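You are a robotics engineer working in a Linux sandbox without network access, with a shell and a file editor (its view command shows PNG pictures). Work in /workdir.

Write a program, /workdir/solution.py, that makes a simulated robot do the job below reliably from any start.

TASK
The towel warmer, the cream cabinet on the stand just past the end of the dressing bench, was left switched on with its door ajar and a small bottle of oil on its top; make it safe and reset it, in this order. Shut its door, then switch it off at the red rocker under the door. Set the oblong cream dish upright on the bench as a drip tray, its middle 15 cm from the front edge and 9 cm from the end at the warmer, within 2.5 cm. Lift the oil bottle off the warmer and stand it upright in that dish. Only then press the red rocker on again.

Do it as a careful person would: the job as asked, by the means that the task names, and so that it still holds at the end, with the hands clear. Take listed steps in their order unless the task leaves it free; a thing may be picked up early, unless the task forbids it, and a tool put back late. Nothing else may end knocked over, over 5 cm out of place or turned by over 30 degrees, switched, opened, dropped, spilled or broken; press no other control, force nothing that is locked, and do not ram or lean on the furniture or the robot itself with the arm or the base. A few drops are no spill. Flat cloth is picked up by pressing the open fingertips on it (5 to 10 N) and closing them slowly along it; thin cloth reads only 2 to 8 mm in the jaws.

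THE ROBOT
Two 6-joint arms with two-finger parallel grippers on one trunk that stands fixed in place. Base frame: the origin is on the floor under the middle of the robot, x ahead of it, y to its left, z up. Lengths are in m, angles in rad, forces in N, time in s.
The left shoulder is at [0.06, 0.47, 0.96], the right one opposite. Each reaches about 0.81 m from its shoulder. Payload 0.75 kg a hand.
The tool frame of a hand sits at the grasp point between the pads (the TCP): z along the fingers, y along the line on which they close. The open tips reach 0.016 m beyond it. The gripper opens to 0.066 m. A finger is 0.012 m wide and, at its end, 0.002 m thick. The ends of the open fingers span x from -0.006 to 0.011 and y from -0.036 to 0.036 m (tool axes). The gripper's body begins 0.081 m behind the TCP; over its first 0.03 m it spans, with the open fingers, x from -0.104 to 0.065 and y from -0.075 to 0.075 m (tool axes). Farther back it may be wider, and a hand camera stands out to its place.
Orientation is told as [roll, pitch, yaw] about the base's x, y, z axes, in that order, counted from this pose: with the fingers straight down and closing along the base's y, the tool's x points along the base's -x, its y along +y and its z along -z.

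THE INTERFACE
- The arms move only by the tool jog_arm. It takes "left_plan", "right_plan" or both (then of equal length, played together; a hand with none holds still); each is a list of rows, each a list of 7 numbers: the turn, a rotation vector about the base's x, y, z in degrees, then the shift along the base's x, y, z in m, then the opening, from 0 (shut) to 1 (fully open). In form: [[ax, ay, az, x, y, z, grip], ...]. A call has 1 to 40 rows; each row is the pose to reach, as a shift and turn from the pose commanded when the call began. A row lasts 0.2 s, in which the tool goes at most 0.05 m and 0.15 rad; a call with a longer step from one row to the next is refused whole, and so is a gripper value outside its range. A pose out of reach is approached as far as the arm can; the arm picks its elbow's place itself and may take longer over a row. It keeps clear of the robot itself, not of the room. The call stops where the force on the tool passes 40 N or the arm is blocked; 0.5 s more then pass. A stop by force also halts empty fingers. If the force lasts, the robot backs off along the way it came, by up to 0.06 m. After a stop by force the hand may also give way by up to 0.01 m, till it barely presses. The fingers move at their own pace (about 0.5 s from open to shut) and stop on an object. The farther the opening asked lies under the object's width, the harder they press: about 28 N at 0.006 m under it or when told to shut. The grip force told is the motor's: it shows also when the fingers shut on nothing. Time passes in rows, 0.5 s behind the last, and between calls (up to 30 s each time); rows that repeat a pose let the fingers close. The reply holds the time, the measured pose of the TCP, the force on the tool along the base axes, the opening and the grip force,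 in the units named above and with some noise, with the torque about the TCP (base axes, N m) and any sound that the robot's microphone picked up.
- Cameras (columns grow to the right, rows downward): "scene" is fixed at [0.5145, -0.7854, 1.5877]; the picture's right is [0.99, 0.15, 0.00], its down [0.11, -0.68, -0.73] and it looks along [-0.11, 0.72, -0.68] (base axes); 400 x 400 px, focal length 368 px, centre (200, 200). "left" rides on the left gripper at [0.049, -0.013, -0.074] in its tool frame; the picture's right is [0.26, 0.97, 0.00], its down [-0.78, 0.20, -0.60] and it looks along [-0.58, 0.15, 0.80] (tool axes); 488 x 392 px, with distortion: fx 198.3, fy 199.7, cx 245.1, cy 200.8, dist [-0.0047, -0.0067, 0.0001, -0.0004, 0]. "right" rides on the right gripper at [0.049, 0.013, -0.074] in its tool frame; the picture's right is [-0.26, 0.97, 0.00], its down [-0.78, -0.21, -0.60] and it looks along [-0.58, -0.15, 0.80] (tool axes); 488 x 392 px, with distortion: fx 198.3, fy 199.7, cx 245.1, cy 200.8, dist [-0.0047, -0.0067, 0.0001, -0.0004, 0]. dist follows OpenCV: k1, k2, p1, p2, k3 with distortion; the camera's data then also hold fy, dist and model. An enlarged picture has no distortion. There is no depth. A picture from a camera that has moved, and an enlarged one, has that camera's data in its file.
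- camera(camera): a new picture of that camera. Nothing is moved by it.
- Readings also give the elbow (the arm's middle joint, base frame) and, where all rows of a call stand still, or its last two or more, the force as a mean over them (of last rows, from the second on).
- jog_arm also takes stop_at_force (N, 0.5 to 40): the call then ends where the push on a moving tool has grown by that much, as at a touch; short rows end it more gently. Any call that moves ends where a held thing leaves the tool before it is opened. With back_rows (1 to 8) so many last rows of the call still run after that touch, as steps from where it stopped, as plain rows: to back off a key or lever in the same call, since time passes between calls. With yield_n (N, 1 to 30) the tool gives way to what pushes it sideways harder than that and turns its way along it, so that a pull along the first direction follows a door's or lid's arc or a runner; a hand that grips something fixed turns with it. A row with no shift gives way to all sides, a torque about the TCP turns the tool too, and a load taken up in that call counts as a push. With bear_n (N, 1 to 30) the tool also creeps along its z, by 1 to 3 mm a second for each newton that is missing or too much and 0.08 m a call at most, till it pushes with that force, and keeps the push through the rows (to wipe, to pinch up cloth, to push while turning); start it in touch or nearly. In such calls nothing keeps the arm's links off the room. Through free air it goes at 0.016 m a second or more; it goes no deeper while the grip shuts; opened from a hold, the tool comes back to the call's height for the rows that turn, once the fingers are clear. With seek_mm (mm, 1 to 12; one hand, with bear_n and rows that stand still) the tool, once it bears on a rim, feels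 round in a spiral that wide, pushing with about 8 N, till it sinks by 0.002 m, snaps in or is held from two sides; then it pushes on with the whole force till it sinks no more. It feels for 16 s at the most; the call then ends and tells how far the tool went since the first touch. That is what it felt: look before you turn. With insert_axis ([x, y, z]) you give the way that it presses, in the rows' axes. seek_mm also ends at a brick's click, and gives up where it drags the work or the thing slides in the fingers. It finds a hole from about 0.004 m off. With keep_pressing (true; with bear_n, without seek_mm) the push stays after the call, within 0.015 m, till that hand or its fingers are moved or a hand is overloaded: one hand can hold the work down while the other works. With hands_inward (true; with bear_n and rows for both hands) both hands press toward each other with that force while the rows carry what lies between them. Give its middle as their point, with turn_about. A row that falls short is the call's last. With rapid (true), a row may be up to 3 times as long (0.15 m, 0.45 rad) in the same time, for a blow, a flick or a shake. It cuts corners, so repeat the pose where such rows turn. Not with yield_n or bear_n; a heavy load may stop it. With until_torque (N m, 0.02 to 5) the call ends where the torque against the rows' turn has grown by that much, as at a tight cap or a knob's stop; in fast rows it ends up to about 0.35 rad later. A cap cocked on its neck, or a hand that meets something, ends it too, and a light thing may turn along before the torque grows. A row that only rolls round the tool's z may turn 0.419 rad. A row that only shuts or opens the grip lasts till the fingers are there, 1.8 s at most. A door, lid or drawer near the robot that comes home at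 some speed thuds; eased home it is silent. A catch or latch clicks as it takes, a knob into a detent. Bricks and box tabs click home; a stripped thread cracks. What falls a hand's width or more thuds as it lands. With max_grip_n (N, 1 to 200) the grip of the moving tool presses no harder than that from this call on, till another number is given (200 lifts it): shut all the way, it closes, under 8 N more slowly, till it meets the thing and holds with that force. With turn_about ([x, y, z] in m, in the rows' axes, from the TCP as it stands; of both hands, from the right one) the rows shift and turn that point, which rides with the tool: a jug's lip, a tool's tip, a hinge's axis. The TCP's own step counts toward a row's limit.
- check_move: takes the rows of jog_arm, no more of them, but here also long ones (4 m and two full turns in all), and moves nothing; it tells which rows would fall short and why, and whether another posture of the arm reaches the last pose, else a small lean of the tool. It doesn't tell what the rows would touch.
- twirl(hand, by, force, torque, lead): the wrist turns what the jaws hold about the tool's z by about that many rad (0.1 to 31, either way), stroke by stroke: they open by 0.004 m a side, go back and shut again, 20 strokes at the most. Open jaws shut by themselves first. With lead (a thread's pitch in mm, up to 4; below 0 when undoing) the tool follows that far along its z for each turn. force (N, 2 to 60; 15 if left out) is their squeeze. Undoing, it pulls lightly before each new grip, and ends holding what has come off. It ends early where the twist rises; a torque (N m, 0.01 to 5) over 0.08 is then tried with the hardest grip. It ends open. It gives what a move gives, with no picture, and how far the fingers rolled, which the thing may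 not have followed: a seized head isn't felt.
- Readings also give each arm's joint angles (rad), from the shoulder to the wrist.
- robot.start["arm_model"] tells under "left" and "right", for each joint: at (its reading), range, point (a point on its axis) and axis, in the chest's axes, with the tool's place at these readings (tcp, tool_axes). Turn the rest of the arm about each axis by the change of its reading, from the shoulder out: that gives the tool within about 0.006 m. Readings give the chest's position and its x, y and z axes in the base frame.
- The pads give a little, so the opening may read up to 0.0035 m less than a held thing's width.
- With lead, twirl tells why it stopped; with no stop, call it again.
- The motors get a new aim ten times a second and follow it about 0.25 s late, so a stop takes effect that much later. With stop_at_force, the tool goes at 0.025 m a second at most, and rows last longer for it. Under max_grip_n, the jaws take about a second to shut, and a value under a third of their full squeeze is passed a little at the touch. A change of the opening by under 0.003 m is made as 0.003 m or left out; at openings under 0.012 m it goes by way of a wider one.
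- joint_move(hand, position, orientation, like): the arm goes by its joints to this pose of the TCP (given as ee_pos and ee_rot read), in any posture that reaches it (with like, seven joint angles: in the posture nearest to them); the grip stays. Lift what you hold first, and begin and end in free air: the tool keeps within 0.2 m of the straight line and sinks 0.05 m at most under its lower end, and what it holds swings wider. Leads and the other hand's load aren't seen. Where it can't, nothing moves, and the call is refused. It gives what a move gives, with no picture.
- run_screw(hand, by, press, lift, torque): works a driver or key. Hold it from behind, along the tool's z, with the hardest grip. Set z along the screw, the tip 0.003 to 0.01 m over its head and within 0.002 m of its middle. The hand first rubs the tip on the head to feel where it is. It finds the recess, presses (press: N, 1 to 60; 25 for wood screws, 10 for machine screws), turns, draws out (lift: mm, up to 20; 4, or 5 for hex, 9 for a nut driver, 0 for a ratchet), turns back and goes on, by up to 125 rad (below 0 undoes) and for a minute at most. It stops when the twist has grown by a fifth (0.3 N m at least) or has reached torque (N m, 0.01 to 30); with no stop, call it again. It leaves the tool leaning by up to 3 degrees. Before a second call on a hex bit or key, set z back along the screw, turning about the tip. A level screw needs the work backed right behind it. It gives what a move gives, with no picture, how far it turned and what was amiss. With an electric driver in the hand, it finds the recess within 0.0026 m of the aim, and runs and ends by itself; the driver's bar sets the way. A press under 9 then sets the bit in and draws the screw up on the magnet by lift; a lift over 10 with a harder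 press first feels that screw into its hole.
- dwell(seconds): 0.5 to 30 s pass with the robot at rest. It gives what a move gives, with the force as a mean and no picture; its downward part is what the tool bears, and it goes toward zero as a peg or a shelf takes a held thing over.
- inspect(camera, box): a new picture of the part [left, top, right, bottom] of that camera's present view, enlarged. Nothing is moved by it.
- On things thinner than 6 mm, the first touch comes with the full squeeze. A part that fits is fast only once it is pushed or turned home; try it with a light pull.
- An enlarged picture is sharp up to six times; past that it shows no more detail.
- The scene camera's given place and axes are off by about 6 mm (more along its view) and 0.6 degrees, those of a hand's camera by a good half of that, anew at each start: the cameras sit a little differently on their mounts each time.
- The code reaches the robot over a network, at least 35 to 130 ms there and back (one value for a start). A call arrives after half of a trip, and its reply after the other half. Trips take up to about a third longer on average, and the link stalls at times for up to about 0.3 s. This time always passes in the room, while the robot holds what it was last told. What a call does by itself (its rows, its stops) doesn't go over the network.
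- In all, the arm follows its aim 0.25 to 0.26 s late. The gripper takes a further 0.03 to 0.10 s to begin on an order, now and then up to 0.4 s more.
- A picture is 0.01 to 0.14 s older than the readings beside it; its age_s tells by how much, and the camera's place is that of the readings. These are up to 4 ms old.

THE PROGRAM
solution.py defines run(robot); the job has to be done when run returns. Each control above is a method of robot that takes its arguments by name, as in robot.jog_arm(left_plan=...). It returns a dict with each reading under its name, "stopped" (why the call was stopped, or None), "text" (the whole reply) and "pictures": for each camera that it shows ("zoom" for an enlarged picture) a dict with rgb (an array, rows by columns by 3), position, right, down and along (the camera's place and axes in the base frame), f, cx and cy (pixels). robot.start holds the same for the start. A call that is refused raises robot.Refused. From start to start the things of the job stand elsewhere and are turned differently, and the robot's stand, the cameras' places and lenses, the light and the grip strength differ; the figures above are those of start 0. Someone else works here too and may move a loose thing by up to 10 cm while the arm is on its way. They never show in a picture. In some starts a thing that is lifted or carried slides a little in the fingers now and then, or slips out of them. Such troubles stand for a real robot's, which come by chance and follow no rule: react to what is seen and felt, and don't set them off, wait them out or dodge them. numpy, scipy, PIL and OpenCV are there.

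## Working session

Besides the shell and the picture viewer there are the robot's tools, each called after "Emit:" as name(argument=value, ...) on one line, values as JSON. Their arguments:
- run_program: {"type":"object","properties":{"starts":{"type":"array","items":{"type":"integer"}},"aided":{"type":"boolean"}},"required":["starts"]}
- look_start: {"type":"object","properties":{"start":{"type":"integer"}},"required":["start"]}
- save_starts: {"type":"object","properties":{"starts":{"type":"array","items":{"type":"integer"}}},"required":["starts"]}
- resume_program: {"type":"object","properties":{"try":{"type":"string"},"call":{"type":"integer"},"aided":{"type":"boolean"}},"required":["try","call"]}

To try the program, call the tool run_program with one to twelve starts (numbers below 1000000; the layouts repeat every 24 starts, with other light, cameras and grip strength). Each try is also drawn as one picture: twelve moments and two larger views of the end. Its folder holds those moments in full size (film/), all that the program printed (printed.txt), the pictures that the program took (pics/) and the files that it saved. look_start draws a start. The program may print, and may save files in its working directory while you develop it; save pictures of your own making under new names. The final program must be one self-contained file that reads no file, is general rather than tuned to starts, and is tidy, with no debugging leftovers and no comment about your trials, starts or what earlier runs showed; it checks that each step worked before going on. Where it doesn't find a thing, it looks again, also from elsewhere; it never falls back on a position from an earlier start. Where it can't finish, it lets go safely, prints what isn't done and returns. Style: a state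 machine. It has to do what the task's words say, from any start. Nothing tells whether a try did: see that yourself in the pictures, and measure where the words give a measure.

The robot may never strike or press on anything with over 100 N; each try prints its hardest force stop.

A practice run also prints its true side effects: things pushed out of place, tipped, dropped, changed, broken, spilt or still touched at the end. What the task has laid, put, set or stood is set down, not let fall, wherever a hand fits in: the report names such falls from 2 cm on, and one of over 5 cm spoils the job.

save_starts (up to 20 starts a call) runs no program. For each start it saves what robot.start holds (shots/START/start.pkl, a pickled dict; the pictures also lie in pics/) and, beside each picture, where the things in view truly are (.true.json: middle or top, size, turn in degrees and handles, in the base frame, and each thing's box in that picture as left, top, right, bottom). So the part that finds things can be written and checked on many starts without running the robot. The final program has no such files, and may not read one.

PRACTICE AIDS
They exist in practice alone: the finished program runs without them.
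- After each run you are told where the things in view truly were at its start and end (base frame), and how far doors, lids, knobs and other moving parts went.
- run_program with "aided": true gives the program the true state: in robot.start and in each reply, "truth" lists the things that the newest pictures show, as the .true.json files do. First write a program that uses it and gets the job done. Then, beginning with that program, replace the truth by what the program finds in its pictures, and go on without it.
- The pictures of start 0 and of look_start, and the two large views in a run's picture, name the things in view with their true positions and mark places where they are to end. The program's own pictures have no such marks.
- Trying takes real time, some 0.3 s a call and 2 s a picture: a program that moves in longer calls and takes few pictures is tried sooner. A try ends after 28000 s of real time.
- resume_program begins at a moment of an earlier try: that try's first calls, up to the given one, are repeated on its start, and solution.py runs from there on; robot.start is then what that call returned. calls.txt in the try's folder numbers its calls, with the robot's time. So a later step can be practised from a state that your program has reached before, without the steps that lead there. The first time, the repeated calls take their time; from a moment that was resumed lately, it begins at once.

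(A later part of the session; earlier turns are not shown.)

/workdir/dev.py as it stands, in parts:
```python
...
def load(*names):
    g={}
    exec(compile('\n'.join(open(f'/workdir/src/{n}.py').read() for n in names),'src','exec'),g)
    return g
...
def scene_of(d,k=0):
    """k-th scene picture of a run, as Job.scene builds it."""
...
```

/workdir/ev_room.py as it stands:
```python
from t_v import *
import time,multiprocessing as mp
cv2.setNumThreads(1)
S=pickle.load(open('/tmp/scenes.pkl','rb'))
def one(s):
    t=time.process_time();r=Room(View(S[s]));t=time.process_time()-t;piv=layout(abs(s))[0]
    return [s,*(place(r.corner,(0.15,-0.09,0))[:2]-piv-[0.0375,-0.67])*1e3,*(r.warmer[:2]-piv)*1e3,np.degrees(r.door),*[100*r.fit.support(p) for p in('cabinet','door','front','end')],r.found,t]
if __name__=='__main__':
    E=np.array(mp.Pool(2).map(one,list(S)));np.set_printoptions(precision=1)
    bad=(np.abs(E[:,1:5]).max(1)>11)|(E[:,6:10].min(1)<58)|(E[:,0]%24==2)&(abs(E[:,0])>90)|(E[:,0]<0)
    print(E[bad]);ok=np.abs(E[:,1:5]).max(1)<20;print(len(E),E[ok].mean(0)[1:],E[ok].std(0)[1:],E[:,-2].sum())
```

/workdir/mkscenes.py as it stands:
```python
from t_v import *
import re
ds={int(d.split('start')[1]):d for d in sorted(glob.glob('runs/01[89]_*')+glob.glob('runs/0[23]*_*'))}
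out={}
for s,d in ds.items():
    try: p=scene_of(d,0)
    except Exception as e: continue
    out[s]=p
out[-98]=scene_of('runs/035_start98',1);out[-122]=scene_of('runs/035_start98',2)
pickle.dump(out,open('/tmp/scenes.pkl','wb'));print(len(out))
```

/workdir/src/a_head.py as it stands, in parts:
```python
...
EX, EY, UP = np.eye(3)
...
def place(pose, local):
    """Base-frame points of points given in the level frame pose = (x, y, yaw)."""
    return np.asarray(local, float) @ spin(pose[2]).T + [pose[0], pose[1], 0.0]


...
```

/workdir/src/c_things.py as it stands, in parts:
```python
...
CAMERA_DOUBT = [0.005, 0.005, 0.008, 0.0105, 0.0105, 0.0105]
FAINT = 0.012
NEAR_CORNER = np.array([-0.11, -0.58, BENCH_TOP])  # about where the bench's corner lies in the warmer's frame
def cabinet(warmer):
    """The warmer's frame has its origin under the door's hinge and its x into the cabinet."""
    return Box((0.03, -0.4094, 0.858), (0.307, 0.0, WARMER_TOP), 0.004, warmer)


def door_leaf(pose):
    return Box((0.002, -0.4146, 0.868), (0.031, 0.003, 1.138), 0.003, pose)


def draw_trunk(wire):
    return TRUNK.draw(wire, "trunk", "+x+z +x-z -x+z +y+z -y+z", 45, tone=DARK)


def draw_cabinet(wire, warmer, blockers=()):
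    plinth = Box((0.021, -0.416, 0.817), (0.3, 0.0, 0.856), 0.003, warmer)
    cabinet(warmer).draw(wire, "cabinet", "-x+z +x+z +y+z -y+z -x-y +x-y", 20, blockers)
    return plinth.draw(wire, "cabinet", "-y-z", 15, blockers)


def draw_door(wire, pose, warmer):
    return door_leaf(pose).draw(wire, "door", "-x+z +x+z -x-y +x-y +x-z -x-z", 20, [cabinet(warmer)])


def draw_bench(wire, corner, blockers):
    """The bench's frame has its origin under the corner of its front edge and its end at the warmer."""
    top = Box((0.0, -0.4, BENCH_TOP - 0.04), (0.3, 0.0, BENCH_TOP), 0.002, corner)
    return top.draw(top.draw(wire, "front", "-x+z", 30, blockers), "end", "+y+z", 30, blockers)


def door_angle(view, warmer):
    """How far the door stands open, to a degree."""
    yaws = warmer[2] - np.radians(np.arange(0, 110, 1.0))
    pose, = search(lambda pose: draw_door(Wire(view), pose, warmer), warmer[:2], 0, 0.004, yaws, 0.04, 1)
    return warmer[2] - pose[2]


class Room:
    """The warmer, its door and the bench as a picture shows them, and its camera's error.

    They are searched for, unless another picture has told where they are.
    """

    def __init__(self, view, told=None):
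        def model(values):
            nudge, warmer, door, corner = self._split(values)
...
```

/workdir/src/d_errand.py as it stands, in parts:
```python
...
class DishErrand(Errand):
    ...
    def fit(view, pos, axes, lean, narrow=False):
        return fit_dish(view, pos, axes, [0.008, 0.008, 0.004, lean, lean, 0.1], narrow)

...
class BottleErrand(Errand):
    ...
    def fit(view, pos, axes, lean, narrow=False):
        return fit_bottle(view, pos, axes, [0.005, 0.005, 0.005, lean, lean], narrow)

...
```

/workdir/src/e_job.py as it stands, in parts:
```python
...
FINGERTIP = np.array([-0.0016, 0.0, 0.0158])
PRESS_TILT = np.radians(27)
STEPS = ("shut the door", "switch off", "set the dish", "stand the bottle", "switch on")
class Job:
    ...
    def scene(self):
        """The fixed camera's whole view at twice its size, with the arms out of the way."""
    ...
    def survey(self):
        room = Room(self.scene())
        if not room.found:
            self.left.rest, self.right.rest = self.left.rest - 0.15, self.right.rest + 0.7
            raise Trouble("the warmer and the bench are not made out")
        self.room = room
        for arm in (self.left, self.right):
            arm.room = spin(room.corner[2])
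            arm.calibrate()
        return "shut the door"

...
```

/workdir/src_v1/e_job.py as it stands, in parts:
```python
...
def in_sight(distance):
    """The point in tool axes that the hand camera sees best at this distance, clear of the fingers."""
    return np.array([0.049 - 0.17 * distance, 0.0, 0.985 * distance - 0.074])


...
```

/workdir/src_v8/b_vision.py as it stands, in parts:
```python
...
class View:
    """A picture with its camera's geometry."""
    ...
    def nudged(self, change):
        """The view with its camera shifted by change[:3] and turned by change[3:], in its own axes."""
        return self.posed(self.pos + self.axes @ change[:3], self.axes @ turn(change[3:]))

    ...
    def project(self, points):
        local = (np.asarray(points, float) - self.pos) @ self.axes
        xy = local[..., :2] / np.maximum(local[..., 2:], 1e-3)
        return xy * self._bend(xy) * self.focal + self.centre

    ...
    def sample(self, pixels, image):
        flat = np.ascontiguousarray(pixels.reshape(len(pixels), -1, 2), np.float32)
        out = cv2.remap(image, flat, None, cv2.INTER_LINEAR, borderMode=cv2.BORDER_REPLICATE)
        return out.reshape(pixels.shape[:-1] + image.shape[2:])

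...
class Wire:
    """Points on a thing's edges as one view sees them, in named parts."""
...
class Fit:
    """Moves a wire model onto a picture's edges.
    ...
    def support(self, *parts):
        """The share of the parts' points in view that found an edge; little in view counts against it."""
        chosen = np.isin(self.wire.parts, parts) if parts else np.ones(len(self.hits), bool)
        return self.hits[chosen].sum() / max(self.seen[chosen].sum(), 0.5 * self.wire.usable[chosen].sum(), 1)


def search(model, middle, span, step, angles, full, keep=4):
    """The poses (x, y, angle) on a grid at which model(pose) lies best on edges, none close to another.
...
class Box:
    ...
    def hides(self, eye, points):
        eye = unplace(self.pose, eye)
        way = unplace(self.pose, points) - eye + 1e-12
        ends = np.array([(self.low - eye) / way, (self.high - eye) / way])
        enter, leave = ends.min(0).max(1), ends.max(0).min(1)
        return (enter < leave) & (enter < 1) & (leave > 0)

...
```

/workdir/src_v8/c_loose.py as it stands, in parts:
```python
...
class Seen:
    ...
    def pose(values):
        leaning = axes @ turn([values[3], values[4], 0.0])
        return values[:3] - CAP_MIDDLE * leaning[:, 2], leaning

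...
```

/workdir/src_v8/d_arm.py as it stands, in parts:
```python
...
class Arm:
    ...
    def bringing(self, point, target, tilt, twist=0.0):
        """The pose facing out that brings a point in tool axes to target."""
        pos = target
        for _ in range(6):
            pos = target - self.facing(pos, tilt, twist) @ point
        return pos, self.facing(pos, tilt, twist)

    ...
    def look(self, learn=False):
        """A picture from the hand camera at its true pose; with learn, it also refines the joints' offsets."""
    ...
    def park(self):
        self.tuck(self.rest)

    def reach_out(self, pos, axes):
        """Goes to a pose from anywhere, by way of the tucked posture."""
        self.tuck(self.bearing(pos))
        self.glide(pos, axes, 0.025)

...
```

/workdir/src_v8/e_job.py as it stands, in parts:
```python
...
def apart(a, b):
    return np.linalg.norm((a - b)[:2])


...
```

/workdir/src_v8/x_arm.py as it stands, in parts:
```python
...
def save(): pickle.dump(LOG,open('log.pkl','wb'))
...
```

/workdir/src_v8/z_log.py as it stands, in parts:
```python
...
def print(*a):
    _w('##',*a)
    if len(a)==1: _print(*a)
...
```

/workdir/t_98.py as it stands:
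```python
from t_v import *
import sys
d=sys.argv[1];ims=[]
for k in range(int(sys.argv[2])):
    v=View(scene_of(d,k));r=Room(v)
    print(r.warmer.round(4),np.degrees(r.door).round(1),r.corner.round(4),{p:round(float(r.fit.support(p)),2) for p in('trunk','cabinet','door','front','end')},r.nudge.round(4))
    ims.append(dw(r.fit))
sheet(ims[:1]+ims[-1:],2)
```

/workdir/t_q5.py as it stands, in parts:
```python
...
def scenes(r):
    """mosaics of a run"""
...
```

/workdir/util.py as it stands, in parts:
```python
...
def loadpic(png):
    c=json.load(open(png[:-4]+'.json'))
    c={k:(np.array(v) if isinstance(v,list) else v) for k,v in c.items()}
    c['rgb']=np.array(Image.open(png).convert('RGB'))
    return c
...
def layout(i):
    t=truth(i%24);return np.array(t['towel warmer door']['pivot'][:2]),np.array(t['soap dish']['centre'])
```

View /workdir/v/a.png

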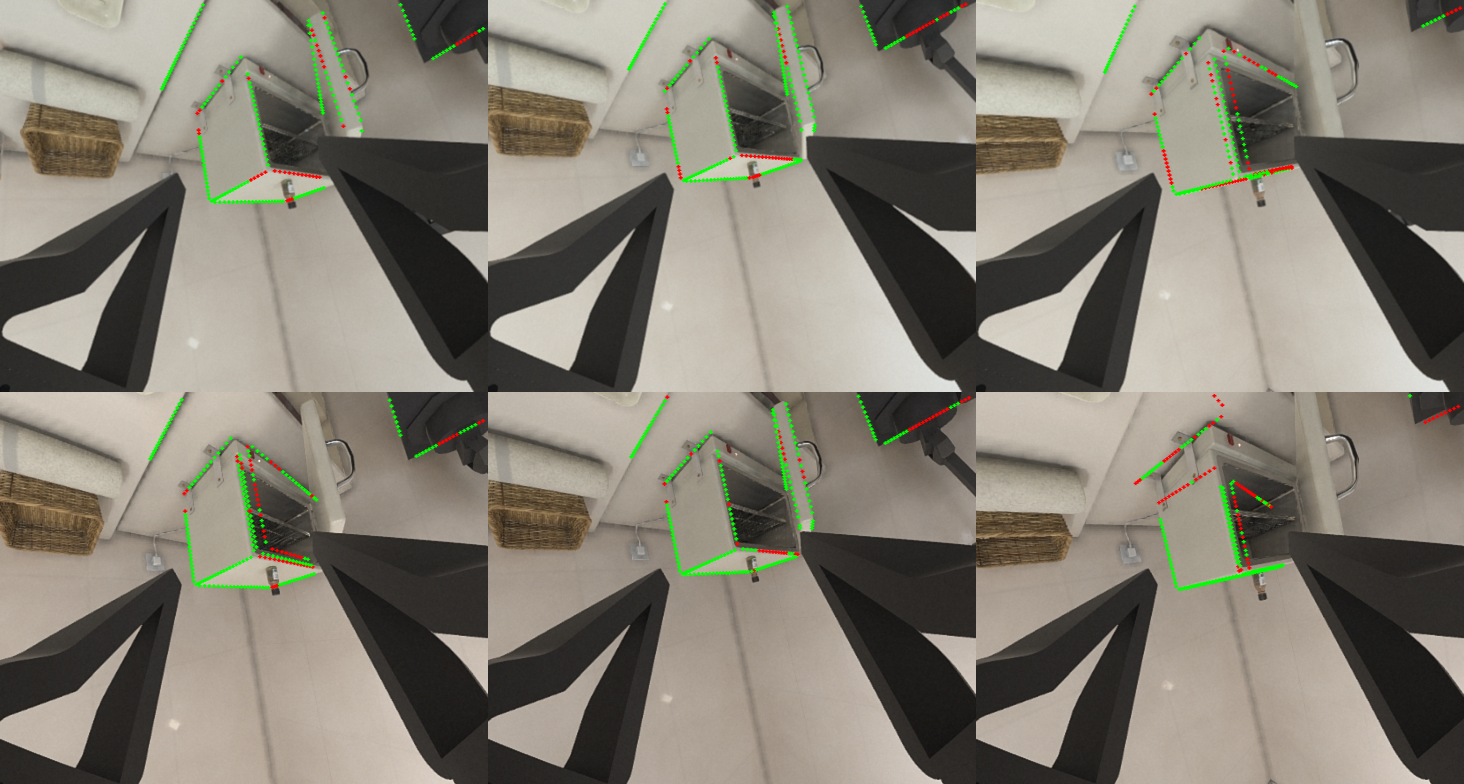

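```bash
cd /workdir; python - <<'E'
p='src/c_things.py';t=open(p).read()
a=t.index('class Room:')
t=t[:a]+'''def find_cabinet(view):
    """The warmer's likeliest pose within the robot's reach."""
    def model(pose):
        return draw_cabinet(Wire(view), pose)

    poses = search(model, np.array([0.55, 0.55]), (0.18, 0.23), 0.012, np.radians(np.arange(-24, 25, 6)), 0.04)
    return max((Fit(model, pose, [0.02, 0.02, 0.05], (10, 6, 4), FAINT) for pose in poses), key=Fit.support).values


def find_corner(view, warmer):
    """Going outward, the bench ends where its plain top first turns darker; stronger edges may lie beyond."""
    corner, steps = NEAR_CORNER, np.arange(-0.045, 0.045, 0.001)
    for outward, along in ((-EX, -0.3 * EY), (EY, 0.2 * EX)):
        grid = place(warmer, corner + np.linspace(0.15, 1, 40)[:, None, None] * along + steps[:, None] * outward)
        hidden = cabinet(warmer).hides(view.pos, grid[:, 0])
        level = view.sample(view.project(grid[~hidden | hidden.all()]), view.tones)[..., 0]
        drop = np.median(level[:, :-6] - level[:, 6:], 0)
        corner = corner + steps[3 + np.argmax(drop >= min(drop.max(), 0.12))] * outward
    return place(warmer, corner)[:2]


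class Room:
    """The warmer, its door and the bench as the fixed camera shows them, and that camera's error.

    Seams and shadows run beside the cabinet's edges, so the fit begins at several places round a guess.
    """

    def __init__(self, view, guess=None):
        def split(values):
            return values[:6], values[6:9], values[9], values[10:] + [0, 0, values[8]]

        def model(values):
            nudge, warmer, door, corner = split(values)
            leaf = warmer - [0, 0, door]
            wire = draw_cabinet(draw_trunk(Wire(view.nudged(nudge))), warmer, [door_leaf(leaf)])
            return draw_bench(draw_door(wire, leaf, warmer), corner, [cabinet(warmer), door_leaf(leaf)])

        def fit_from(warmer):
            start = np.array([*rough, *warmer, door_angle(level, warmer), *find_corner(level, warmer), 0.0])
            return Fit(model, start, CAMERA_DOUBT + [0.05] * 6 + [0.002], (10, 7, 5, 4, 3, 3), FAINT,
                       start * ([0] * 6 + [1] * 6 + [0]))

        def merit(fit):
            _, warmer, _, corner = split(fit.values)
            return fit.support() - 3 * apart(corner, place(warmer, NEAR_CORNER))

        rough = Fit(lambda nudge: draw_trunk(Wire(view.nudged(nudge))), np.zeros(6), CAMERA_DOUBT,
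                    (24, 16, 10, 6, 4, 3), FAINT).values
        level = view.nudged(rough)
        guess = find_cabinet(level) if guess is None else guess
        self.fit = max((fit_from(guess + 0.015 * way) for way in (0 * EX, EX, -EX, EY, -EY)), key=merit)
        self.nudge, self.warmer, self.door, self.corner = split(self.fit.values)

    def shows(self, *parts):
        return min(self.fit.support(part) for part in parts) > 0.45


'''
open(p,'w').write(t)
p='src/e_job.py';t=open(p).read()
def rep(a,b):
    global t
    assert t.count(a)==1,a
    t=t.replace(a,b)
rep('''        room = Room(self.scene())
        if not room.found:
''','''        """Finds the furniture; where the fixed camera leaves the warmer in doubt, the right hand's looks for it."""
        view = self.scene()
        room = Room(view)
        if not room.shows("cabinet", "door", "front", "end"):
            self.right.reach_out(*self.right.bringing(in_sight(0.6), AHEAD, np.radians(45)))
            room = Room(view, find_cabinet(self.right.look(learn=True)))
            self.right.park()
        if not room.shows("door", "front", "end"):
''')
rep('''PRESS_TILT = ''','''AHEAD = np.array([0.5, 0.1, 0.95])  # the middle of the space that the arms share
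PRESS_TILT = ''')
open(p,'w').write(t)
E
sed -i 's/r.found/r.shows("cabinet","door","front","end")/' ev_room.py
cat > ev_over.py <<'E'
from t_v import *
import multiprocessing as mp
cv2.setNumThreads(1)
def mk(d):
    v=View.__new__(View);v.__dict__.update(d);return v
S=pickle.load(open('/tmp/scenes.pkl','rb'))
def one(a):
    d,k,z=a;s=int(d.split('start')[1]);v=mk(pickle.load(open(d+'/over.pkl','rb'))[k][z]);piv=layout(s)[0]
    g=find_cabinet(v);out=[s,k,*(g[:2]-piv)*1e3,np.degrees(g[2])]
    if s not in S: return out+[0]*10
    r=Room(View(S[s]),g)
    return out+[*(r.corner[:2]-piv-[-0.1125,-0.58])*1e3,*(r.warmer[:2]-piv)*1e3,np.degrees(r.door),*[100*r.fit.support(p) for p in('cabinet','door','front','end')],r.shows('door','front','end')]
if __name__=='__main__':
    A=[(d,k,z) for k in range(2) for z in (0,) for d in sorted(glob.glob('runs/038_*'))]
    R=mp.Pool(2).map(one,A);np.set_printoptions(precision=0);print(np.array(R))
E
OMP_NUM_THREADS=1 python ev_over.py;  OMP_NUM_THREADS=1 python ev_room.py; tail -c 200 src/c_things.py | cat -A | tail -5; head -c 200 src/c_loose.py
```

```text
[[  1.   0.  16.   1.  -2.  -0.  -3.   1.  -3.  25.  80.  75. 100.  83.   1.]
 [ 11.   0. -10. -19.  -0.  -0.  -1.   0.  -2.  25.  77. 100. 100. 100.   1.]
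 [  3.   0.  -5.  -8.  -2.   0.  -3.   2.  -2.  25.  81.  77. 100.  87.   1.]
 [  4.   0.   4.   7.  -1.   0.   0.   0.   0.   0.   0.   0.   0.   0.   0.]
 [ 49.   0.  15.  -1.  -2.  -0.  -8.   0.  -9.  25.  72.  61. 100. 100.   1.]
 [  6.   0. -43. -22.   1.   0.   0.   0.   0.   0.   0.   0.   0.   0.   0.]
 [ 66.   0.  22.   4.  -2.  -3.   8. -13.  -7.  24.  79.  59. 100. 100.   1.]
 [ 98.   0. -19.  -9.  -1.   0.   3.  -5. -10.  25.  32.  95. 100. 100.   1.]
 [  1.   1.  -2.  -8.  -1.  -0.  -4.   1.  -3.  25.  80.  77. 100.  83.   1.]
 [ 11.   1.  15.   1.  -2.  -0.  -1.   1.  -1.  25.  77. 100. 100. 100.   1.]
 [  3.   1.  16.   1.  -2.   0.  -3.   2.  -2.  25.  81.  76. 100.  87.   1.]
 [  4.   1. -19. -13.  -0.   0.   0.   0.   0.   0.   0.   0.   0.   0.   0.]
 [ 49.   1. -22. -23.   0.  -1.  -9.   2. -37.  27.  85.  52. 100.  97.   1.]
 [  6.   1. -35. -21.   0.   0.   0.   0.   0.   0.   0.   0.   0.   0.   0.]
 [ 66.   1. -11. -15.  -0.  -3.   8. -13.  -7.  24.  79.  56. 100. 100.   1.]
 [ 98.   1.  12.   3.  -2.   0.   3.  -5.  -9.  25.  32.  95. 100. 100.   1.]]
[[  66.    -3.4    7.5  -13.5   -6.8   24.    79.3   55.   100.   100.     1.     3.1]
 [ 122.    -1.6   -0.4   -1.3    0.5   24.8   74.    95.7  100.    93.3    1.     3.2]
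 [  98.    -0.     3.2   -5.    -9.6   25.3   32.5   95.2  100.   100.     0.     2.5]
 [ -98.    -0.1    3.3   -5.1   -9.6   25.2   35.    95.2  100.   100.     0.     2.5]
 [-122.     0.     3.2   -4.8   -9.6   25.3   32.5  100.   100.   100.     0.     2.5]]
110 [-0.6 -0.9 -0.4 -0.9 24.9 80.3 92.2 97.2 98.1  1.   3. ] [ 0.7  2.   2.   2.7  0.2 11.2  9.   6.7  5.6  0.2  0.2] 107.0
$
    def shows(self, *parts):$
        return min(self.fit.support(part) for part in parts) > 0.45$
$
$
# ------------------------------------------------------------------ the dish, the bottle and the rocker

DISH_HALF, DISH_HEIGHT, DISH_FLOOR, RIB_TOP = np.array([0.0625, 0.045, 0.0]), 0.024, 0.008, 0.
```

```bash
cd /workdir; python - <<'E'
p='src/c_things.py';t=open(p).read()
def rep(a,b):
    global t
    assert t.count(a)==1,a
    t=t.replace(a,b)
rep("def __init__(self, view, guess=None):","def __init__(self, view, *hints):")
rep('''        guess = find_cabinet(level) if guess is None else guess
        self.fit = max((fit_from(guess + 0.015 * way) for way in (0 * EX, EX, -EX, EY, -EY)), key=merit)
''','''        starts = itertools.product((find_cabinet(level), *hints), 0.015 * np.array([0 * EX, EX, -EX, EY, -EY]))
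        self.fit = max((fit_from(guess + shift) for guess, shift in starts), key=merit)
''')
rep('''    Seams and shadows run beside the cabinet's edges, so the fit begins at several places round a guess.
''','''    Seams and shadows run beside the cabinet's edges, so the fit begins at several places round
    its likeliest pose, and round any hints from other pictures.
''')
open(p,'w').write(t)
E
OMP_NUM_THREADS=1 python ev_over.py | tail -16; awk 'length>120' src/[a-e]_*.py; ./mkd.sh
```

```text
[[  1.   0.  16.   1.  -2.  -0.  -4.   1.  -3.  25.  79.  77. 100.  83.   1.]
 [ 11.   0. -10. -19.  -0.  -0.  -1.   0.  -2.  25.  77. 100. 100. 100.   1.]
 [  3.   0.  -5.  -8.  -2.   0.  -3.   2.  -2.  25.  81.  80. 100.  87.   1.]
 [  4.   0.   4.   7.  -1.   0.   0.   0.   0.   0.   0.   0.   0.   0.   0.]
 [ 49.   0.  15.  -1.  -2.  -0.  -8.   0.  -9.  25.  72.  61. 100. 100.   1.]
 [  6.   0. -43. -22.   1.   0.   0.   0.   0.   0.   0.   0.   0.   0.   0.]
 [ 66.   0.  22.   4.  -2.  -3.   8. -13.  -7.  24.  79.  59. 100. 100.   1.]
 [ 98.   0. -19.  -9.  -1.   0.   3.  -5. -10.  25.  32.  95. 100. 100.   1.]
 [  1.   1.  -2.  -8.  -1.  -0.  -4.   1.  -3.  25.  79.  77. 100.  83.   1.]
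 [ 11.   1.  15.   1.  -2.  -0.  -1.   1.  -1.  25.  77. 100. 100. 100.   1.]
 [  3.   1.  16.   1.  -2.   0.  -3.   2.  -2.  25.  81.  80. 100.  87.   1.]
 [  4.   1. -19. -13.  -0.   0.   0.   0.   0.   0.   0.   0.   0.   0.   0.]
 [ 49.   1. -22. -23.   0.  -0.  -8.   0.  -9.  25.  70.  61. 100. 100.   1.]
 [  6.   1. -35. -21.   0.   0.   0.   0.   0.   0.   0.   0.   0.   0.   0.]
 [ 66.   1. -11. -15.  -0.  -3.   8. -13.  -7.  24.  79.  56. 100. 100.   1.]
 [ 98.   1.  12.   3.  -2.   0.   3.  -5.  -9.  25.  32.  95. 100. 100.   1.]]
```

Emit:
run_program(starts=[98,105,106,107,108,109,110,111,112,113,114,115])

```text
start 98: the program ran to its end; ended at 287 s after 238 calls; force stops 0; side effects: none; picture: runs/039_start98/film.png
truly, at the start (base frame, m): towel warmer door middle [0.488, 0.293, 0.999], turned to 25.0 degrees (shut 0.0, open 110.0); towel warmer switch middle [0.578, 0.13, 0.834], turned to 7.0 degrees (shut -7.0, open 7.0); soap dish middle [0.537, -0.203, 0.862], turned 180.0 degrees; dressing bench top top [0.84, -0.86, 0.85], turned -180.0 degrees; oil dropper bottle middle [0.63, 0.19, 1.18], turned 180.0 degrees; lid middle [0.63, 0.19, 1.214], turned -180.0 degrees
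truly, at the end (base frame, m): towel warmer door middle [0.577, 0.279, 0.999], turned to 0.0 degrees (shut 0.0, open 110.0); towel warmer switch middle [0.578, 0.13, 0.834], turned to 7.0 degrees (shut -7.0, open 7.0); soap dish middle [0.603, -0.171, 0.862], turned 180.0 degrees; oil dropper bottle middle [0.602, -0.17, 0.899], turned 136.0 degrees
truly, parts that move: towel warmer door turns from 0 (shut) to 110 (open) degrees: 25 at the start, 0 to 25 on the way, 0 at the end; towel warmer switch turns from -7 (shut) to 7 (open) degrees: 7 at the start, -7 to 7 on the way, 7 at the end; bench top left drawer slides from 0 (shut) to 430 (open) mm: 0 at the start, 0 to 0 on the way, 0 at the end
done

start 105: the program ran to its end; ended at 268 s after 251 calls; force stops 0; side effects: none; picture: runs/039_start105/film.png
truly, at the start (base frame, m): towel warmer door middle [0.538, 0.293, 0.999], turned to 25.0 degrees (shut 0.0, open 110.0); soap dish middle [0.545, -0.335, 0.862], turned -180.0 degrees; dressing bench top top [0.89, -0.86, 0.85], turned -180.0 degrees; oil dropper bottle middle [0.68, 0.19, 1.18], turned 180.0 degrees
truly, at the end (base frame, m): towel warmer door middle [0.627, 0.279, 0.999], turned to 0.0 degrees (shut 0.0, open 110.0); towel warmer switch middle [0.628, 0.13, 0.834], turned to 7.0 degrees (shut -7.0, open 7.0); soap dish middle [0.65, -0.188, 0.862], turned -180.0 degrees; oil dropper bottle middle [0.651, -0.189, 0.899], turned 144.0 degrees
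truly, parts that move: towel warmer door turns from 0 (shut) to 110 (open) degrees: 25 at the start, 0 to 25 on the way, 0 at the end; towel warmer switch turns from -7 (shut) to 7 (open) degrees: 7 at the start, -7 to 7 on the way, 7 at the end; bench top left drawer slides from 0 (shut) to 430 (open) mm: 0 at the start, 0 to 0 on the way, 0 at the end
done

start 106: the program ran to its end; ended at 312 s after 278 calls; force stops 0; side effects: none; picture: runs/039_start106/film.png
truly, at the start (base frame, m): towel warmer door middle [0.388, 0.293, 0.999], turned to 25.0 degrees (shut 0.0, open 110.0); soap dish middle [0.412, -0.208, 0.862], turned 180.0 degrees; oil dropper bottle middle [0.53, 0.19, 1.18], turned 180.0 degrees; lid middle [0.53, 0.19, 1.214], turned -180.0 degrees; rubber duck middle [0.633, -0.51, 0.888], turned -140.0 degrees
truly, at the end (base frame, m): towel warmer door middle [0.477, 0.279, 0.999], turned to 0.0 degrees (shut 0.0, open 110.0); towel warmer switch middle [0.478, 0.13, 0.834], turned to 7.0 degrees (shut -7.0, open 7.0); soap dish middle [0.501, -0.181, 0.862], turned 180.0 degrees; dressing bench top top [0.74, -0.86, 0.85], turned -180.0 degrees; oil dropper bottle middle [0.5, -0.181, 0.899], turned 138.0 degrees
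truly, parts that move: towel warmer door turns from 0 (shut) to 110 (open) degrees: 25 at the start, 0 to 25 on the way, 0 at the end; towel warmer switch turns from -7 (shut) to 7 (open) degrees: 7 at the start, -7 to 7 on the way, 7 at the end; bench top left drawer slides from 0 (shut) to 430 (open) mm: 0 at the start, 0 to 0 on the way, 0 at the end
survey: the warmer and the bench are not made out
done

start 107: the program ran to its end; ended at 269 s after 237 calls; force stops 0; side effects: none; picture: runs/039_start107/film.png
truly, at the start (base frame, m): towel warmer door middle [0.438, 0.443, 0.999], turned to 25.0 degrees (shut 0.0, open 110.0); soap dish middle [0.619, -0.302, 0.862], turned 180.0 degrees; dressing bench top top [0.79, -0.71, 0.85], turned -180.0 degrees; oil dropper bottle middle [0.58, 0.34, 1.18], turned 180.0 degrees; lid middle [0.58, 0.34, 1.214], turned -180.0 degrees
truly, at the end (base frame, m): towel warmer door middle [0.527, 0.429, 0.999], turned to 0.0 degrees (shut 0.0, open 110.0); towel warmer switch middle [0.528, 0.28, 0.834], turned to 7.0 degrees (shut -7.0, open 7.0); soap dish middle [0.551, -0.038, 0.862], turned -179.0 degrees; oil dropper bottle middle [0.549, -0.036, 0.899], turned 138.0 degrees
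truly, parts that move: towel warmer door turns from 0 (shut) to 110 (open) degrees: 25 at the start, 0 to 25 on the way, 0 at the end; towel warmer switch turns from -7 (shut) to 7 (open) degrees: 7 at the start, -7 to 7 on the way, 7 at the end; bench top left drawer slides from 0 (shut) to 430 (open) mm: 0 at the start, 0 to 0 on the way, 0 at the end
done

start 108: the program ran to its end; ended at 260 s after 240 calls; force stops 0; side effects: none; picture: runs/039_start108/film.png
truly, at the start (base frame, m): towel warmer door middle [0.538, 0.343, 0.999], turned to 25.0 degrees (shut 0.0, open 110.0); soap dish middle [0.618, -0.234, 0.862], turned 180.0 degrees; dressing bench top top [0.89, -0.81, 0.85], turned -180.0 degrees; oil dropper bottle middle [0.68, 0.24, 1.18], turned 180.0 degrees; lid middle [0.68, 0.24, 1.214], turned -180.0 degrees
truly, at the end (base frame, m): towel warmer door middle [0.627, 0.329, 0.999], turned to 0.0 degrees (shut 0.0, open 110.0); towel warmer switch middle [0.628, 0.18, 0.834], turned to 7.0 degrees (shut -7.0, open 7.0); soap dish middle [0.656, -0.139, 0.862], turned 179.0 degrees; oil dropper bottle middle [0.656, -0.139, 0.899], turned 145.0 degrees
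truly, parts that move: towel warmer door turns from 0 (shut) to 110 (open) degrees: 25 at the start, 0 to 25 on the way, 0 at the end; towel warmer switch turns from -7 (shut) to 7 (open) degrees: 7 at the start, -7 to 7 on the way, 7 at the end; bench top left drawer slides from 0 (shut) to 430 (open) mm: 0 at the start, 0 to 0 on the way, 0 at the end
done

start 109: the program ran to its end; ended at 300 s after 266 calls; force stops 0; side effects: none; picture: runs/039_start109/film.png
truly, at the start (base frame, m): towel warmer door middle [0.388, 0.293, 0.999], turned to 25.0 degrees (shut 0.0, open 110.0); soap dish middle [0.458, -0.288, 0.862], turned 180.0 degrees; oil dropper bottle middle [0.53, 0.19, 1.18], turned 180.0 degrees; lid middle [0.53, 0.19, 1.214], turned -180.0 degrees
truly, at the end (base frame, m): towel warmer door middle [0.477, 0.279, 0.999], turned to 0.0 degrees (shut 0.0, open 110.0); towel warmer switch middle [0.478, 0.13, 0.834], turned to 7.0 degrees (shut -7.0, open 7.0); soap dish middle [0.507, -0.185, 0.862], turned 180.0 degrees; oil dropper bottle middle [0.509, -0.186, 0.899], turned 139.0 degrees
truly, parts that move: towel warmer door turns from 0 (shut) to 110 (open) degrees: 25 at the start, 0 to 25 on the way, 0 at the end; towel warmer switch turns from -7 (shut) to 7 (open) degrees: 7 at the start, -7 to 7 on the way, 7 at the end; bench top left drawer slides from 0 (shut) to 430 (open) mm: 0 at the start, 0 to 0 on the way, 0 at the end
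set the dish: the right arm was stopped in row 1 (right hand): the held thing left the tool; the commanded pose is now the measured one
take stock: the dish has left the fingers
done

start 110: the program ran to its end; ended at 257 s after 237 calls; force stops 0; side effects: none; picture: runs/039_start110/film.png
truly, at the start (base frame, m): towel warmer door middle [0.438, 0.443, 0.999], turned to 25.0 degrees (shut 0.0, open 110.0); soap dish middle [0.604, -0.256, 0.862], turned 180.0 degrees; dressing bench top top [0.79, -0.71, 0.85], turned -180.0 degrees; oil dropper bottle middle [0.58, 0.34, 1.18], turned 180.0 degrees; lid middle [0.58, 0.34, 1.214], turned -180.0 degrees
truly, at the end (base frame, m): towel warmer door middle [0.527, 0.429, 0.999], turned to 0.0 degrees (shut 0.0, open 110.0); towel warmer switch middle [0.528, 0.28, 0.834], turned to 7.0 degrees (shut -7.0, open 7.0); soap dish middle [0.555, -0.034, 0.862], turned 180.0 degrees; oil dropper bottle middle [0.554, -0.037, 0.899], turned 134.0 degrees
truly, parts that move: towel warmer door turns from 0 (shut) to 110 (open) degrees: 25 at the start, 0 to 25 on the way, 0 at the end; towel warmer switch turns from -7 (shut) to 7 (open) degrees: 7 at the start, -7 to 7 on the way, 7 at the end; bench top left drawer slides from 0 (shut) to 430 (open) mm: 0 at the start, 0 to 0 on the way, 0 at the end
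done

start 111: the program ran to its end; ended at 269 s after 244 calls; force stops 0; side effects: none; picture: runs/039_start111/film.png
truly, at the start (base frame, m): towel warmer door middle [0.488, 0.393, 0.999], turned to 25.0 degrees (shut 0.0, open 110.0); soap dish middle [0.662, -0.259, 0.862], turned 180.0 degrees; dressing bench top top [0.84, -0.76, 0.85], turned -180.0 degrees; oil dropper bottle middle [0.63, 0.29, 1.18], turned 180.0 degrees; lid middle [0.63, 0.29, 1.214], turned -180.0 degrees
truly, at the end (base frame, m): towel warmer door middle [0.577, 0.379, 0.999], turned to 0.0 degrees (shut 0.0, open 110.0); towel warmer switch middle [0.578, 0.23, 0.834], turned to 7.0 degrees (shut -7.0, open 7.0); soap dish middle [0.605, -0.083, 0.862], turned 180.0 degrees; oil dropper bottle middle [0.603, -0.082, 0.899], turned 144.0 degrees
truly, parts that move: towel warmer door turns from 0 (shut) to 110 (open) degrees: 25 at the start, 0 to 25 on the way, 0 at the end; towel warmer switch turns from -7 (shut) to 7 (open) degrees: 7 at the start, -7 to 7 on the way, 7 at the end; bench top left drawer slides from 0 (shut) to 430 (open) mm: 0 at the start, 0 to 0 on the way, 0 at the end
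done

start 112: the program ran to its end; ended at 282 s after 244 calls; force stops 0; side effects: none; picture: runs/039_start112/film.png
truly, at the start (base frame, m): towel warmer door middle [0.488, 0.393, 0.999], turned to 25.0 degrees (shut 0.0, open 110.0); soap dish middle [0.564, -0.273, 0.862], turned 180.0 degrees; dressing bench top top [0.84, -0.76, 0.85], turned -180.0 degrees; oil dropper bottle middle [0.63, 0.29, 1.18], turned 180.0 degrees; lid middle [0.63, 0.29, 1.214], turned -180.0 degrees
truly, at the end (base frame, m): towel warmer door middle [0.577, 0.379, 0.999], turned to 0.0 degrees (shut 0.0, open 110.0); towel warmer switch middle [0.578, 0.23, 0.834], turned to 7.0 degrees (shut -7.0, open 7.0); soap dish middle [0.6, -0.082, 0.862], turned -180.0 degrees; oil dropper bottle middle [0.599, -0.083, 0.899], turned 153.0 degrees
truly, parts that move: towel warmer door turns from 0 (shut) to 110 (open) degrees: 25 at the start, 0 to 25 on the way, 0 at the end; towel warmer switch turns from -7 (shut) to 7 (open) degrees: 7 at the start, -7 to 7 on the way, 7 at the end; bench top left drawer slides from 0 (shut) to 430 (open) mm: 0 at the start, 0 to 0 on the way, 0 at the end
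done

start 113: the program ran to its end; ended at 260 s after 240 calls; force stops 0; side effects: none; picture: runs/039_start113/film.png
truly, at the start (base frame, m): towel warmer door middle [0.538, 0.343, 0.999], turned to 25.0 degrees (shut 0.0, open 110.0); soap dish middle [0.591, -0.193, 0.862], turned 180.0 degrees; dressing bench top top [0.89, -0.81, 0.85], turned -180.0 degrees; oil dropper bottle middle [0.68, 0.24, 1.18], turned 180.0 degrees; lid middle [0.68, 0.24, 1.214], turned -180.0 degrees
truly, at the end (base frame, m): towel warmer door middle [0.627, 0.329, 0.999], turned to 0.0 degrees (shut 0.0, open 110.0); towel warmer switch middle [0.628, 0.18, 0.834], turned to 7.0 degrees (shut -7.0, open 7.0); soap dish middle [0.654, -0.129, 0.862], turned 180.0 degrees; oil dropper bottle middle [0.654, -0.131, 0.899], turned 148.0 degrees
truly, parts that move: towel warmer door turns from 0 (shut) to 110 (open) degrees: 25 at the start, 0 to 25 on the way, 0 at the end; towel warmer switch turns from -7 (shut) to 7 (open) degrees: 7 at the start, -7 to 7 on the way, 7 at the end; bench top left drawer slides from 0 (shut) to 430 (open) mm: 0 at the start, 0 to 0 on the way, 0 at the end
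done

start 114: the program ran to its end; ended at 261 s after 238 calls; force stops 0; side effects: none; picture: runs/039_start114/film.png
truly, at the start (base frame, m): towel warmer door middle [0.438, 0.343, 0.999], turned to 25.0 degrees (shut 0.0, open 110.0); soap dish middle [0.564, -0.249, 0.862], turned 180.0 degrees; dressing bench top top [0.79, -0.81, 0.85], turned -180.0 degrees; oil dropper bottle middle [0.58, 0.24, 1.18], turned 180.0 degrees; lid middle [0.58, 0.24, 1.214], turned -180.0 degrees
truly, at the end (base frame, m): towel warmer door middle [0.527, 0.329, 0.999], turned to 0.0 degrees (shut 0.0, open 110.0); towel warmer switch middle [0.528, 0.18, 0.834], turned to 7.0 degrees (shut -7.0, open 7.0); soap dish middle [0.553, -0.134, 0.862], turned 180.0 degrees; oil dropper bottle middle [0.555, -0.136, 0.899], turned 139.0 degrees
truly, parts that move: towel warmer door turns from 0 (shut) to 110 (open) degrees: 25 at the start, 0 to 25 on the way, 0 at the end; towel warmer switch turns from -7 (shut) to 7 (open) degrees: 7 at the start, -7 to 7 on the way, 7 at the end; bench top left drawer slides from 0 (shut) to 430 (open) mm: 0 at the start, 0 to 0 on the way, 0 at the end
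done

start 115: the program ran to its end; ended at 303 s after 256 calls; force stops 0; side effects: none; picture: runs/039_start115/film.png
truly, at the start (base frame, m): towel warmer door middle [0.438, 0.343, 0.999], turned to 25.0 degrees (shut 0.0, open 110.0); soap dish middle [0.501, -0.315, 0.862], turned 180.0 degrees; dressing bench top top [0.79, -0.81, 0.85], turned -180.0 degrees; oil dropper bottle middle [0.58, 0.24, 1.18], turned 180.0 degrees; lid middle [0.58, 0.24, 1.214], turned -180.0 degrees
truly, at the end (base frame, m): towel warmer door middle [0.527, 0.329, 0.999], turned to 0.0 degrees (shut 0.0, open 110.0); towel warmer switch middle [0.528, 0.18, 0.834], turned to 7.0 degrees (shut -7.0, open 7.0); soap dish middle [0.554, -0.135, 0.862], turned -180.0 degrees; oil dropper bottle middle [0.553, -0.133, 0.899], turned 140.0 degrees
truly, parts that move: towel warmer door turns from 0 (shut) to 110 (open) degrees: 25 at the start, 0 to 25 on the way, 0 at the end; towel warmer switch turns from -7 (shut) to 7 (open) degrees: 7 at the start, -7 to 7 on the way, 7 at the end; bench top left drawer slides from 0 (shut) to 430 (open) mm: 0 at the start, 0 to 0 on the way, 0 at the end
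set the dish: the right arm was stopped in row 8 (right hand): the held thing left the tool; the commanded pose is now the measured one
take stock: the dish has left the fingers
done
```

```bash
cd /workdir; python t_98.py runs/039_start106 2; grep -h "scene" runs/039_start106/calls.txt | head -3; python -c "
import json;print(json.load(open('runs/039_start106/pics/000_scene.json')))"
```

```text
[ 0.7326  0.486  -0.0026] -0.2 [ 0.6206 -0.0882 -0.0025] {'trunk': 0.72, 'cabinet': 0.35, 'door': 0.3, 'front': 0.18, 'end': 1.0} [ 0.0019 -0.0002  0.001  -0.0076  0.0039 -0.01  ]
[ 0.7324  0.4805 -0.0016] 34.9 [ 0.591  -0.0884 -0.0015] {'trunk': 0.7, 'cabinet': 0.59, 'door': 0.36, 'front': 0.0, 'end': 1.0} [ 0.0018 -0.0002  0.0009 -0.0076  0.0039 -0.0098]
{'position': [0.0382, -0.5669, 1.7374], 'right': [0.9202, -0.3915, 0.0], 'down': [-0.3029, -0.712, -0.6335], 'along': [0.248, 0.5829, -0.7737], 'f': 417.8, 'cx': 200.0, 'cy': 200.0, 'age_s': 0.077}
```

View /workdir/v/a.png

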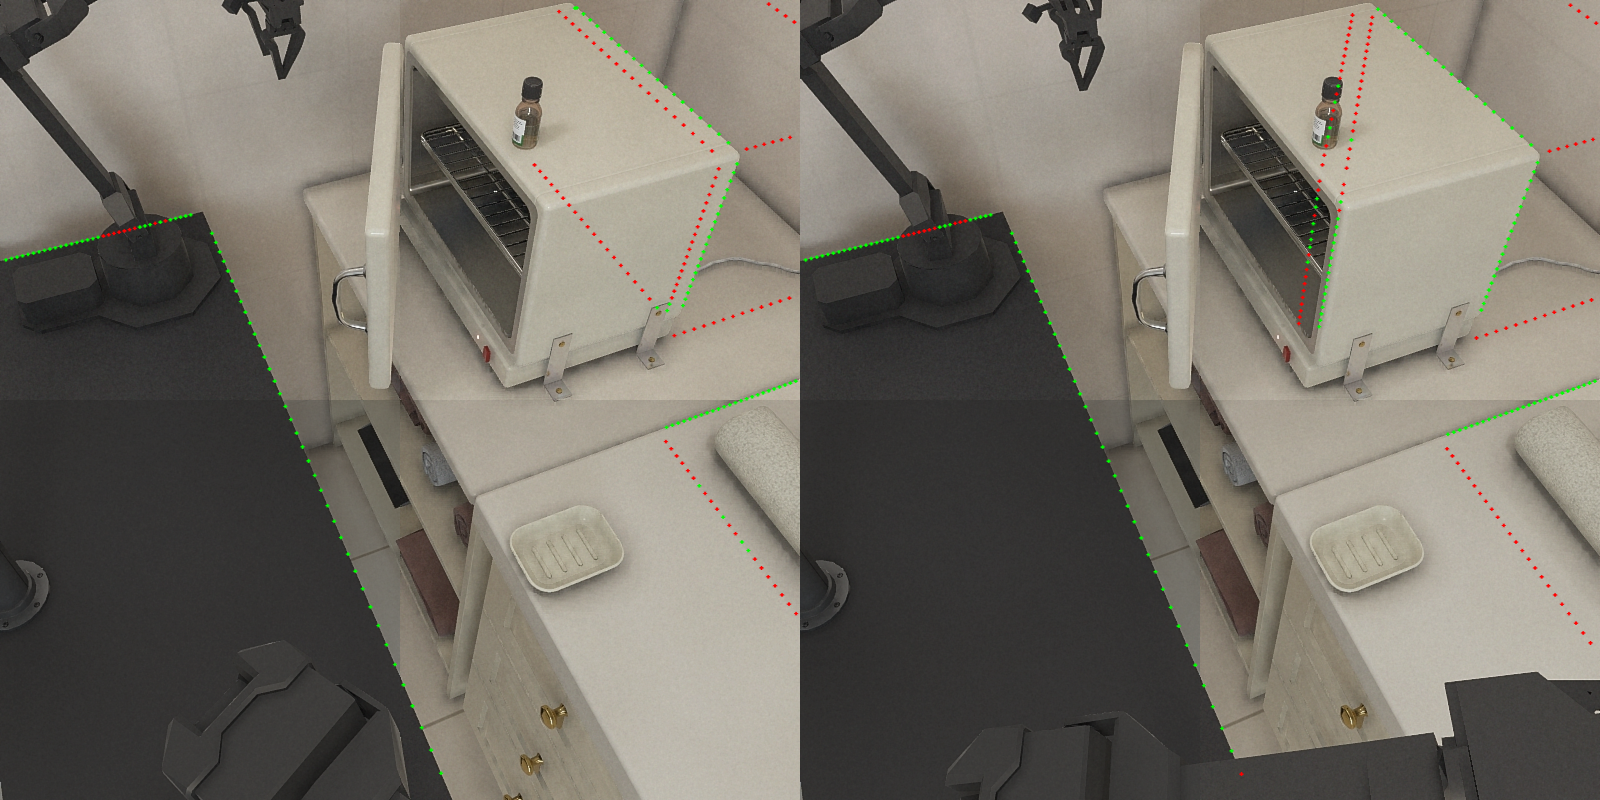

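```bash
cd /workdir; python mkscenes.py; python - <<'E'
from t_v import *
S=pickle.load(open('/tmp/scenes.pkl','rb'))
for d in sorted(glob.glob('shots/*')):
    s=int(d.split('/')[1])
    if s in S: continue
    p=loadpic(d+'/pics/000_scene.png');p['rgb']=cv2.resize(p['rgb'],None,fx=2,fy=2,interpolation=cv2.INTER_CUBIC)
    for k in('f','cx','cy'): p[k]*=2
    S[s]=p
S[-106]=scene_of('runs/039_start106',1)
pickle.dump(S,open('/tmp/scenes.pkl','wb'));print(len(S))
E
cat > ev_cab.py <<'E'
from t_v import *
import multiprocessing as mp
cv2.setNumThreads(1)
S=pickle.load(open('/tmp/scenes.pkl','rb'))
def one(s):
    v=View(S[s]);piv=layout(abs(s))[0]
    v=v.nudged(Fit(lambda n: draw_trunk(Wire(v.nudged(n))), np.zeros(6), CAMERA_DOUBT,(24, 16, 10, 6, 4, 3), FAINT).values)
    def m0(pose): return draw_cabinet(Wire(v),pose)
    def m1(pose): return draw_bench(m0(pose),(*place(pose,NEAR_CORNER)[:2],pose[2]),[cabinet(pose)])
    out=[]
    for m,step,ang in ((m0,0.012,6),(m1,0.012,6),(m1,0.012,3)):
        P=search(m,np.array([0.55,0.55]),(0.18,0.23),step,np.radians(np.arange(-24,25,ang)),0.04,10)
        F=[Fit(m0,p,[0.02,0.02,0.05],(10,6,4),FAINT) for p in P]
        out.append([[np.linalg.norm(p[:2]-piv),np.linalg.norm(f.values[:2]-piv),f.support(),f.hits.sum()] for p,f in zip(P,F)])
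    return out
if __name__=='__main__':
    R=np.array(mp.Pool(2).map(one,list(S)));np.save('/tmp/cab.npy',R);K=np.array(list(S))
    for j in range(R.shape[1]):
        r=R[:,j];good=r[...,1]<0.035;rank=np.where(good.any(1),good.argmax(1),99)
        print(j,'rank>0',[(int(s),int(k)) for s,k in zip(K,rank) if k>0])
        for n in (4,10):
            print('  keep',n,'support',K[~good[np.arange(len(K)),r[:,:n,2].argmax(1)]],'hits',K[~good[np.arange(len(K)),r[:,:n,3].argmax(1)]])
E
OMP_NUM_THREADS=1 timeout 570 python ev_cab.py
```

```text
116
209
0 rank>0 [(42, 1), (51, 1), (58, 1), (103, 1), (98, 1), (1018, 1)]
  keep 4 support [ 106 -106] hits [-98]
  keep 10 support [  98  106 -106] hits [  98  -98 -122]
1 rank>0 []
  keep 4 support [1021 -106] hits []
  keep 10 support [1021 -106] hits []
2 rank>0 []
  keep 4 support [1021 -106] hits []
  keep 10 support [1021 -106] hits []
```

```bash
cd /workdir; python - <<'E'
p='src/c_things.py';t=open(p).read()
a=t.index('def find_cabinet');b=t.index('def find_corner')
t=t[:a]+'''def find_cabinet(view):
    """The warmer's likeliest pose within the robot's reach, with a bench beside it."""
    def alone(pose):
        return draw_cabinet(Wire(view), pose)

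    def with_bench(pose):
        return draw_bench(alone(pose), (*place(pose, NEAR_CORNER)[:2], pose[2]), [cabinet(pose)])

    poses = search(with_bench, np.array([0.55, 0.55]), (0.18, 0.23), 0.012, np.radians(np.arange(-24, 25, 6)), 0.04)
    fits = [Fit(alone, pose, [0.02, 0.02, 0.05], (10, 6, 4), FAINT) for pose in poses]
    return max(fits, key=lambda fit: fit.hits.sum()).values


'''+t[b:]
open(p,'w').write(t)
E
OMP_NUM_THREADS=1 python ev_over.py | head -8; OMP_NUM_THREADS=1 timeout 520 python ev_room.py
```

```text
[[  1.   0.  18.   2.  -2.   1.  -5.   3.  -5.  25.  77.  84. 100.  83.   1.]
 [ 11.   0.  17.   0.  -2.   1.  -1.   2.  -1.  25.  96. 100. 100. 100.   1.]
 [  3.   0.  -7. -11.  -0.   0.  -4.   3.  -3.  25.  81.  82. 100.  93.   1.]
 [  4.   0. -25. -13.   1.  -0.  -1.   1.  -1.  25.  85. 100. 100.  93.   1.]
 [ 49.   0.  15.  -1.  -2.   0.   0.   0.   0.   0.   0.   0.   0.   0.   0.]
 [  6.   0. -35. -18.   1.  -1.   2.  -1.   3.  25.  92.  99.  93. 100.   1.]
 [ 66.   0.  25.   5.  -3.   0.   0.   0.   0.   0.   0.   0.   0.   0.   0.]
 [ 98.   0.  12.   4.  -2.   1.   8.   3.  13.  25.  57.  88. 100.  53.   1.]
[[ 122.    -1.6   -0.4   -1.3    0.5   24.8   74.    95.7  100.    93.3    1.     2.7]
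 [  98.    -0.     3.2   -5.    -9.6   25.3   32.5   95.2  100.   100.     0.     2.8]
 [ -98.    -0.1    3.3   -5.1   -9.6   25.2   35.    95.2  100.   100.     0.     2.8]
 [-122.     0.     3.2   -4.8   -9.6   25.3   32.5  100.   100.   100.     0.     2.8]
 [1006.     0.4   -9.5    1.6  -11.8   24.9   71.4   94.6  100.    90.     1.     3.2]
 [1010.    -2.    -1.1   -0.2   -0.4   24.8   83.8   89.2  100.    86.7    1.     3.2]
 [1025.    -4.7  -17.2  -12.3  -32.4   24.    85.2   68.   100.   100.     1.     3.3]
 [1034.     0.8    3.9    2.6    4.2   25.2   90.8   92.6   96.4   93.3    1.     3.2]
 [1038.     0.7  -12.     1.   -13.5   25.2   79.7  100.    93.3  100.     1.     3.3]
 [  13.    -1.4   -6.2   -3.8  -13.6   24.3   76.3   88.    80.   100.     1.     3.2]
 [2018.    -0.5   -0.7    0.9   -0.6   24.8   80.3   87.1  100.   100.     1.     3.1]
 [2042.    -1.2   -3.    -0.2   -1.7   24.8   90.8   95.7  100.    93.3    1.     3.1]
 [2066.     0.2    1.7    1.8    1.5   25.3   80.3   69.9  100.   100.     1.     3.1]
 [2090.    -0.9   -6.     0.    -5.3   25.    85.7   97.9  100.    96.7    1.     3.1]
 [2114.    -0.1   -4.6    2.1   -3.4   25.1   81.8   94.7  100.    86.7    1.     3.1]
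 [2138.     0.3   -3.5    2.    -3.4   25.    90.7   93.6  100.   100.     1.     3.1]
 [2162.    -0.8   -0.9    0.6   -1.2   25.    68.8   77.2  100.   100.     1.     3.2]
 [2186.     0.1   -3.5    1.8   -2.    25.2   89.5   93.8  100.    80.     1.     3.2]
 [2210.    -0.5   -2.4    1.1   -2.3   25.2   84.4  100.   100.    80.     1.     3.2]
 [2234.    -0.6    2.1   -1.2    1.5   25.1   80.    89.   100.   100.     1.     3.1]
 [2258.    -0.7    0.6    1.8    0.5   25.    78.7   91.6  100.    76.7    1.     3.2]
 [2282.     0.5   -5.6    3.2   -4.1   25.2   83.5   88.2  100.    83.3    1.     3.3]
 [2306.     0.1   -4.8    2.5   -3.8   25.2   79.7   89.4  100.    83.3    1.     3.4]
 [2330.    -1.2   -4.1    0.3   -3.9   25.    81.7   94.8  100.    70.     1.     3.5]
 [2354.    -0.2   -1.3    0.5   -0.7   25.1   75.8   99.   100.    76.7    1.     3.4]
 [2378.    -0.7   -2.8    0.4    0.1   25.1   85.2   99.   100.    86.7    1.     3.3]
 [2402.    -2.2    0.7   -4.1   -7.8   24.2   63.7   90.    46.7  100.     1.     3.4]
 [2426.    -0.5   -2.     1.3   -0.8   25.    89.6   93.5  100.    86.7    1.     3.2]
 [2450.    -0.6    1.     0.9    2.6   24.9   77.8   89.2  100.    70.     1.     3.3]
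 [2474.    -0.3    0.5    0.6    0.3   25.3   80.3   72.3  100.   100.     1.     3.3]
 [3002.     0.3    1.1   -1.1    1.4   24.9   75.2   85.   100.   100.     1.     3.2]
 [3008.     0.3  -12.2    2.6  -12.5   25.1   77.9   96.8  100.   100.     1.     3.1]
 [-106.    -2.5    4.3   -8.2   -5.8   24.2   77.8   75.    86.2  100.     1.     3.3]]
209 [-0.6 -1.1 -0.1 -1.  24.9 81.7 92.9 96.8 96.5  1.   3.1] [0.7 2.5 1.8 3.  0.2 9.8 7.3 7.7 6.6 0.1 0.2] 206.0
```

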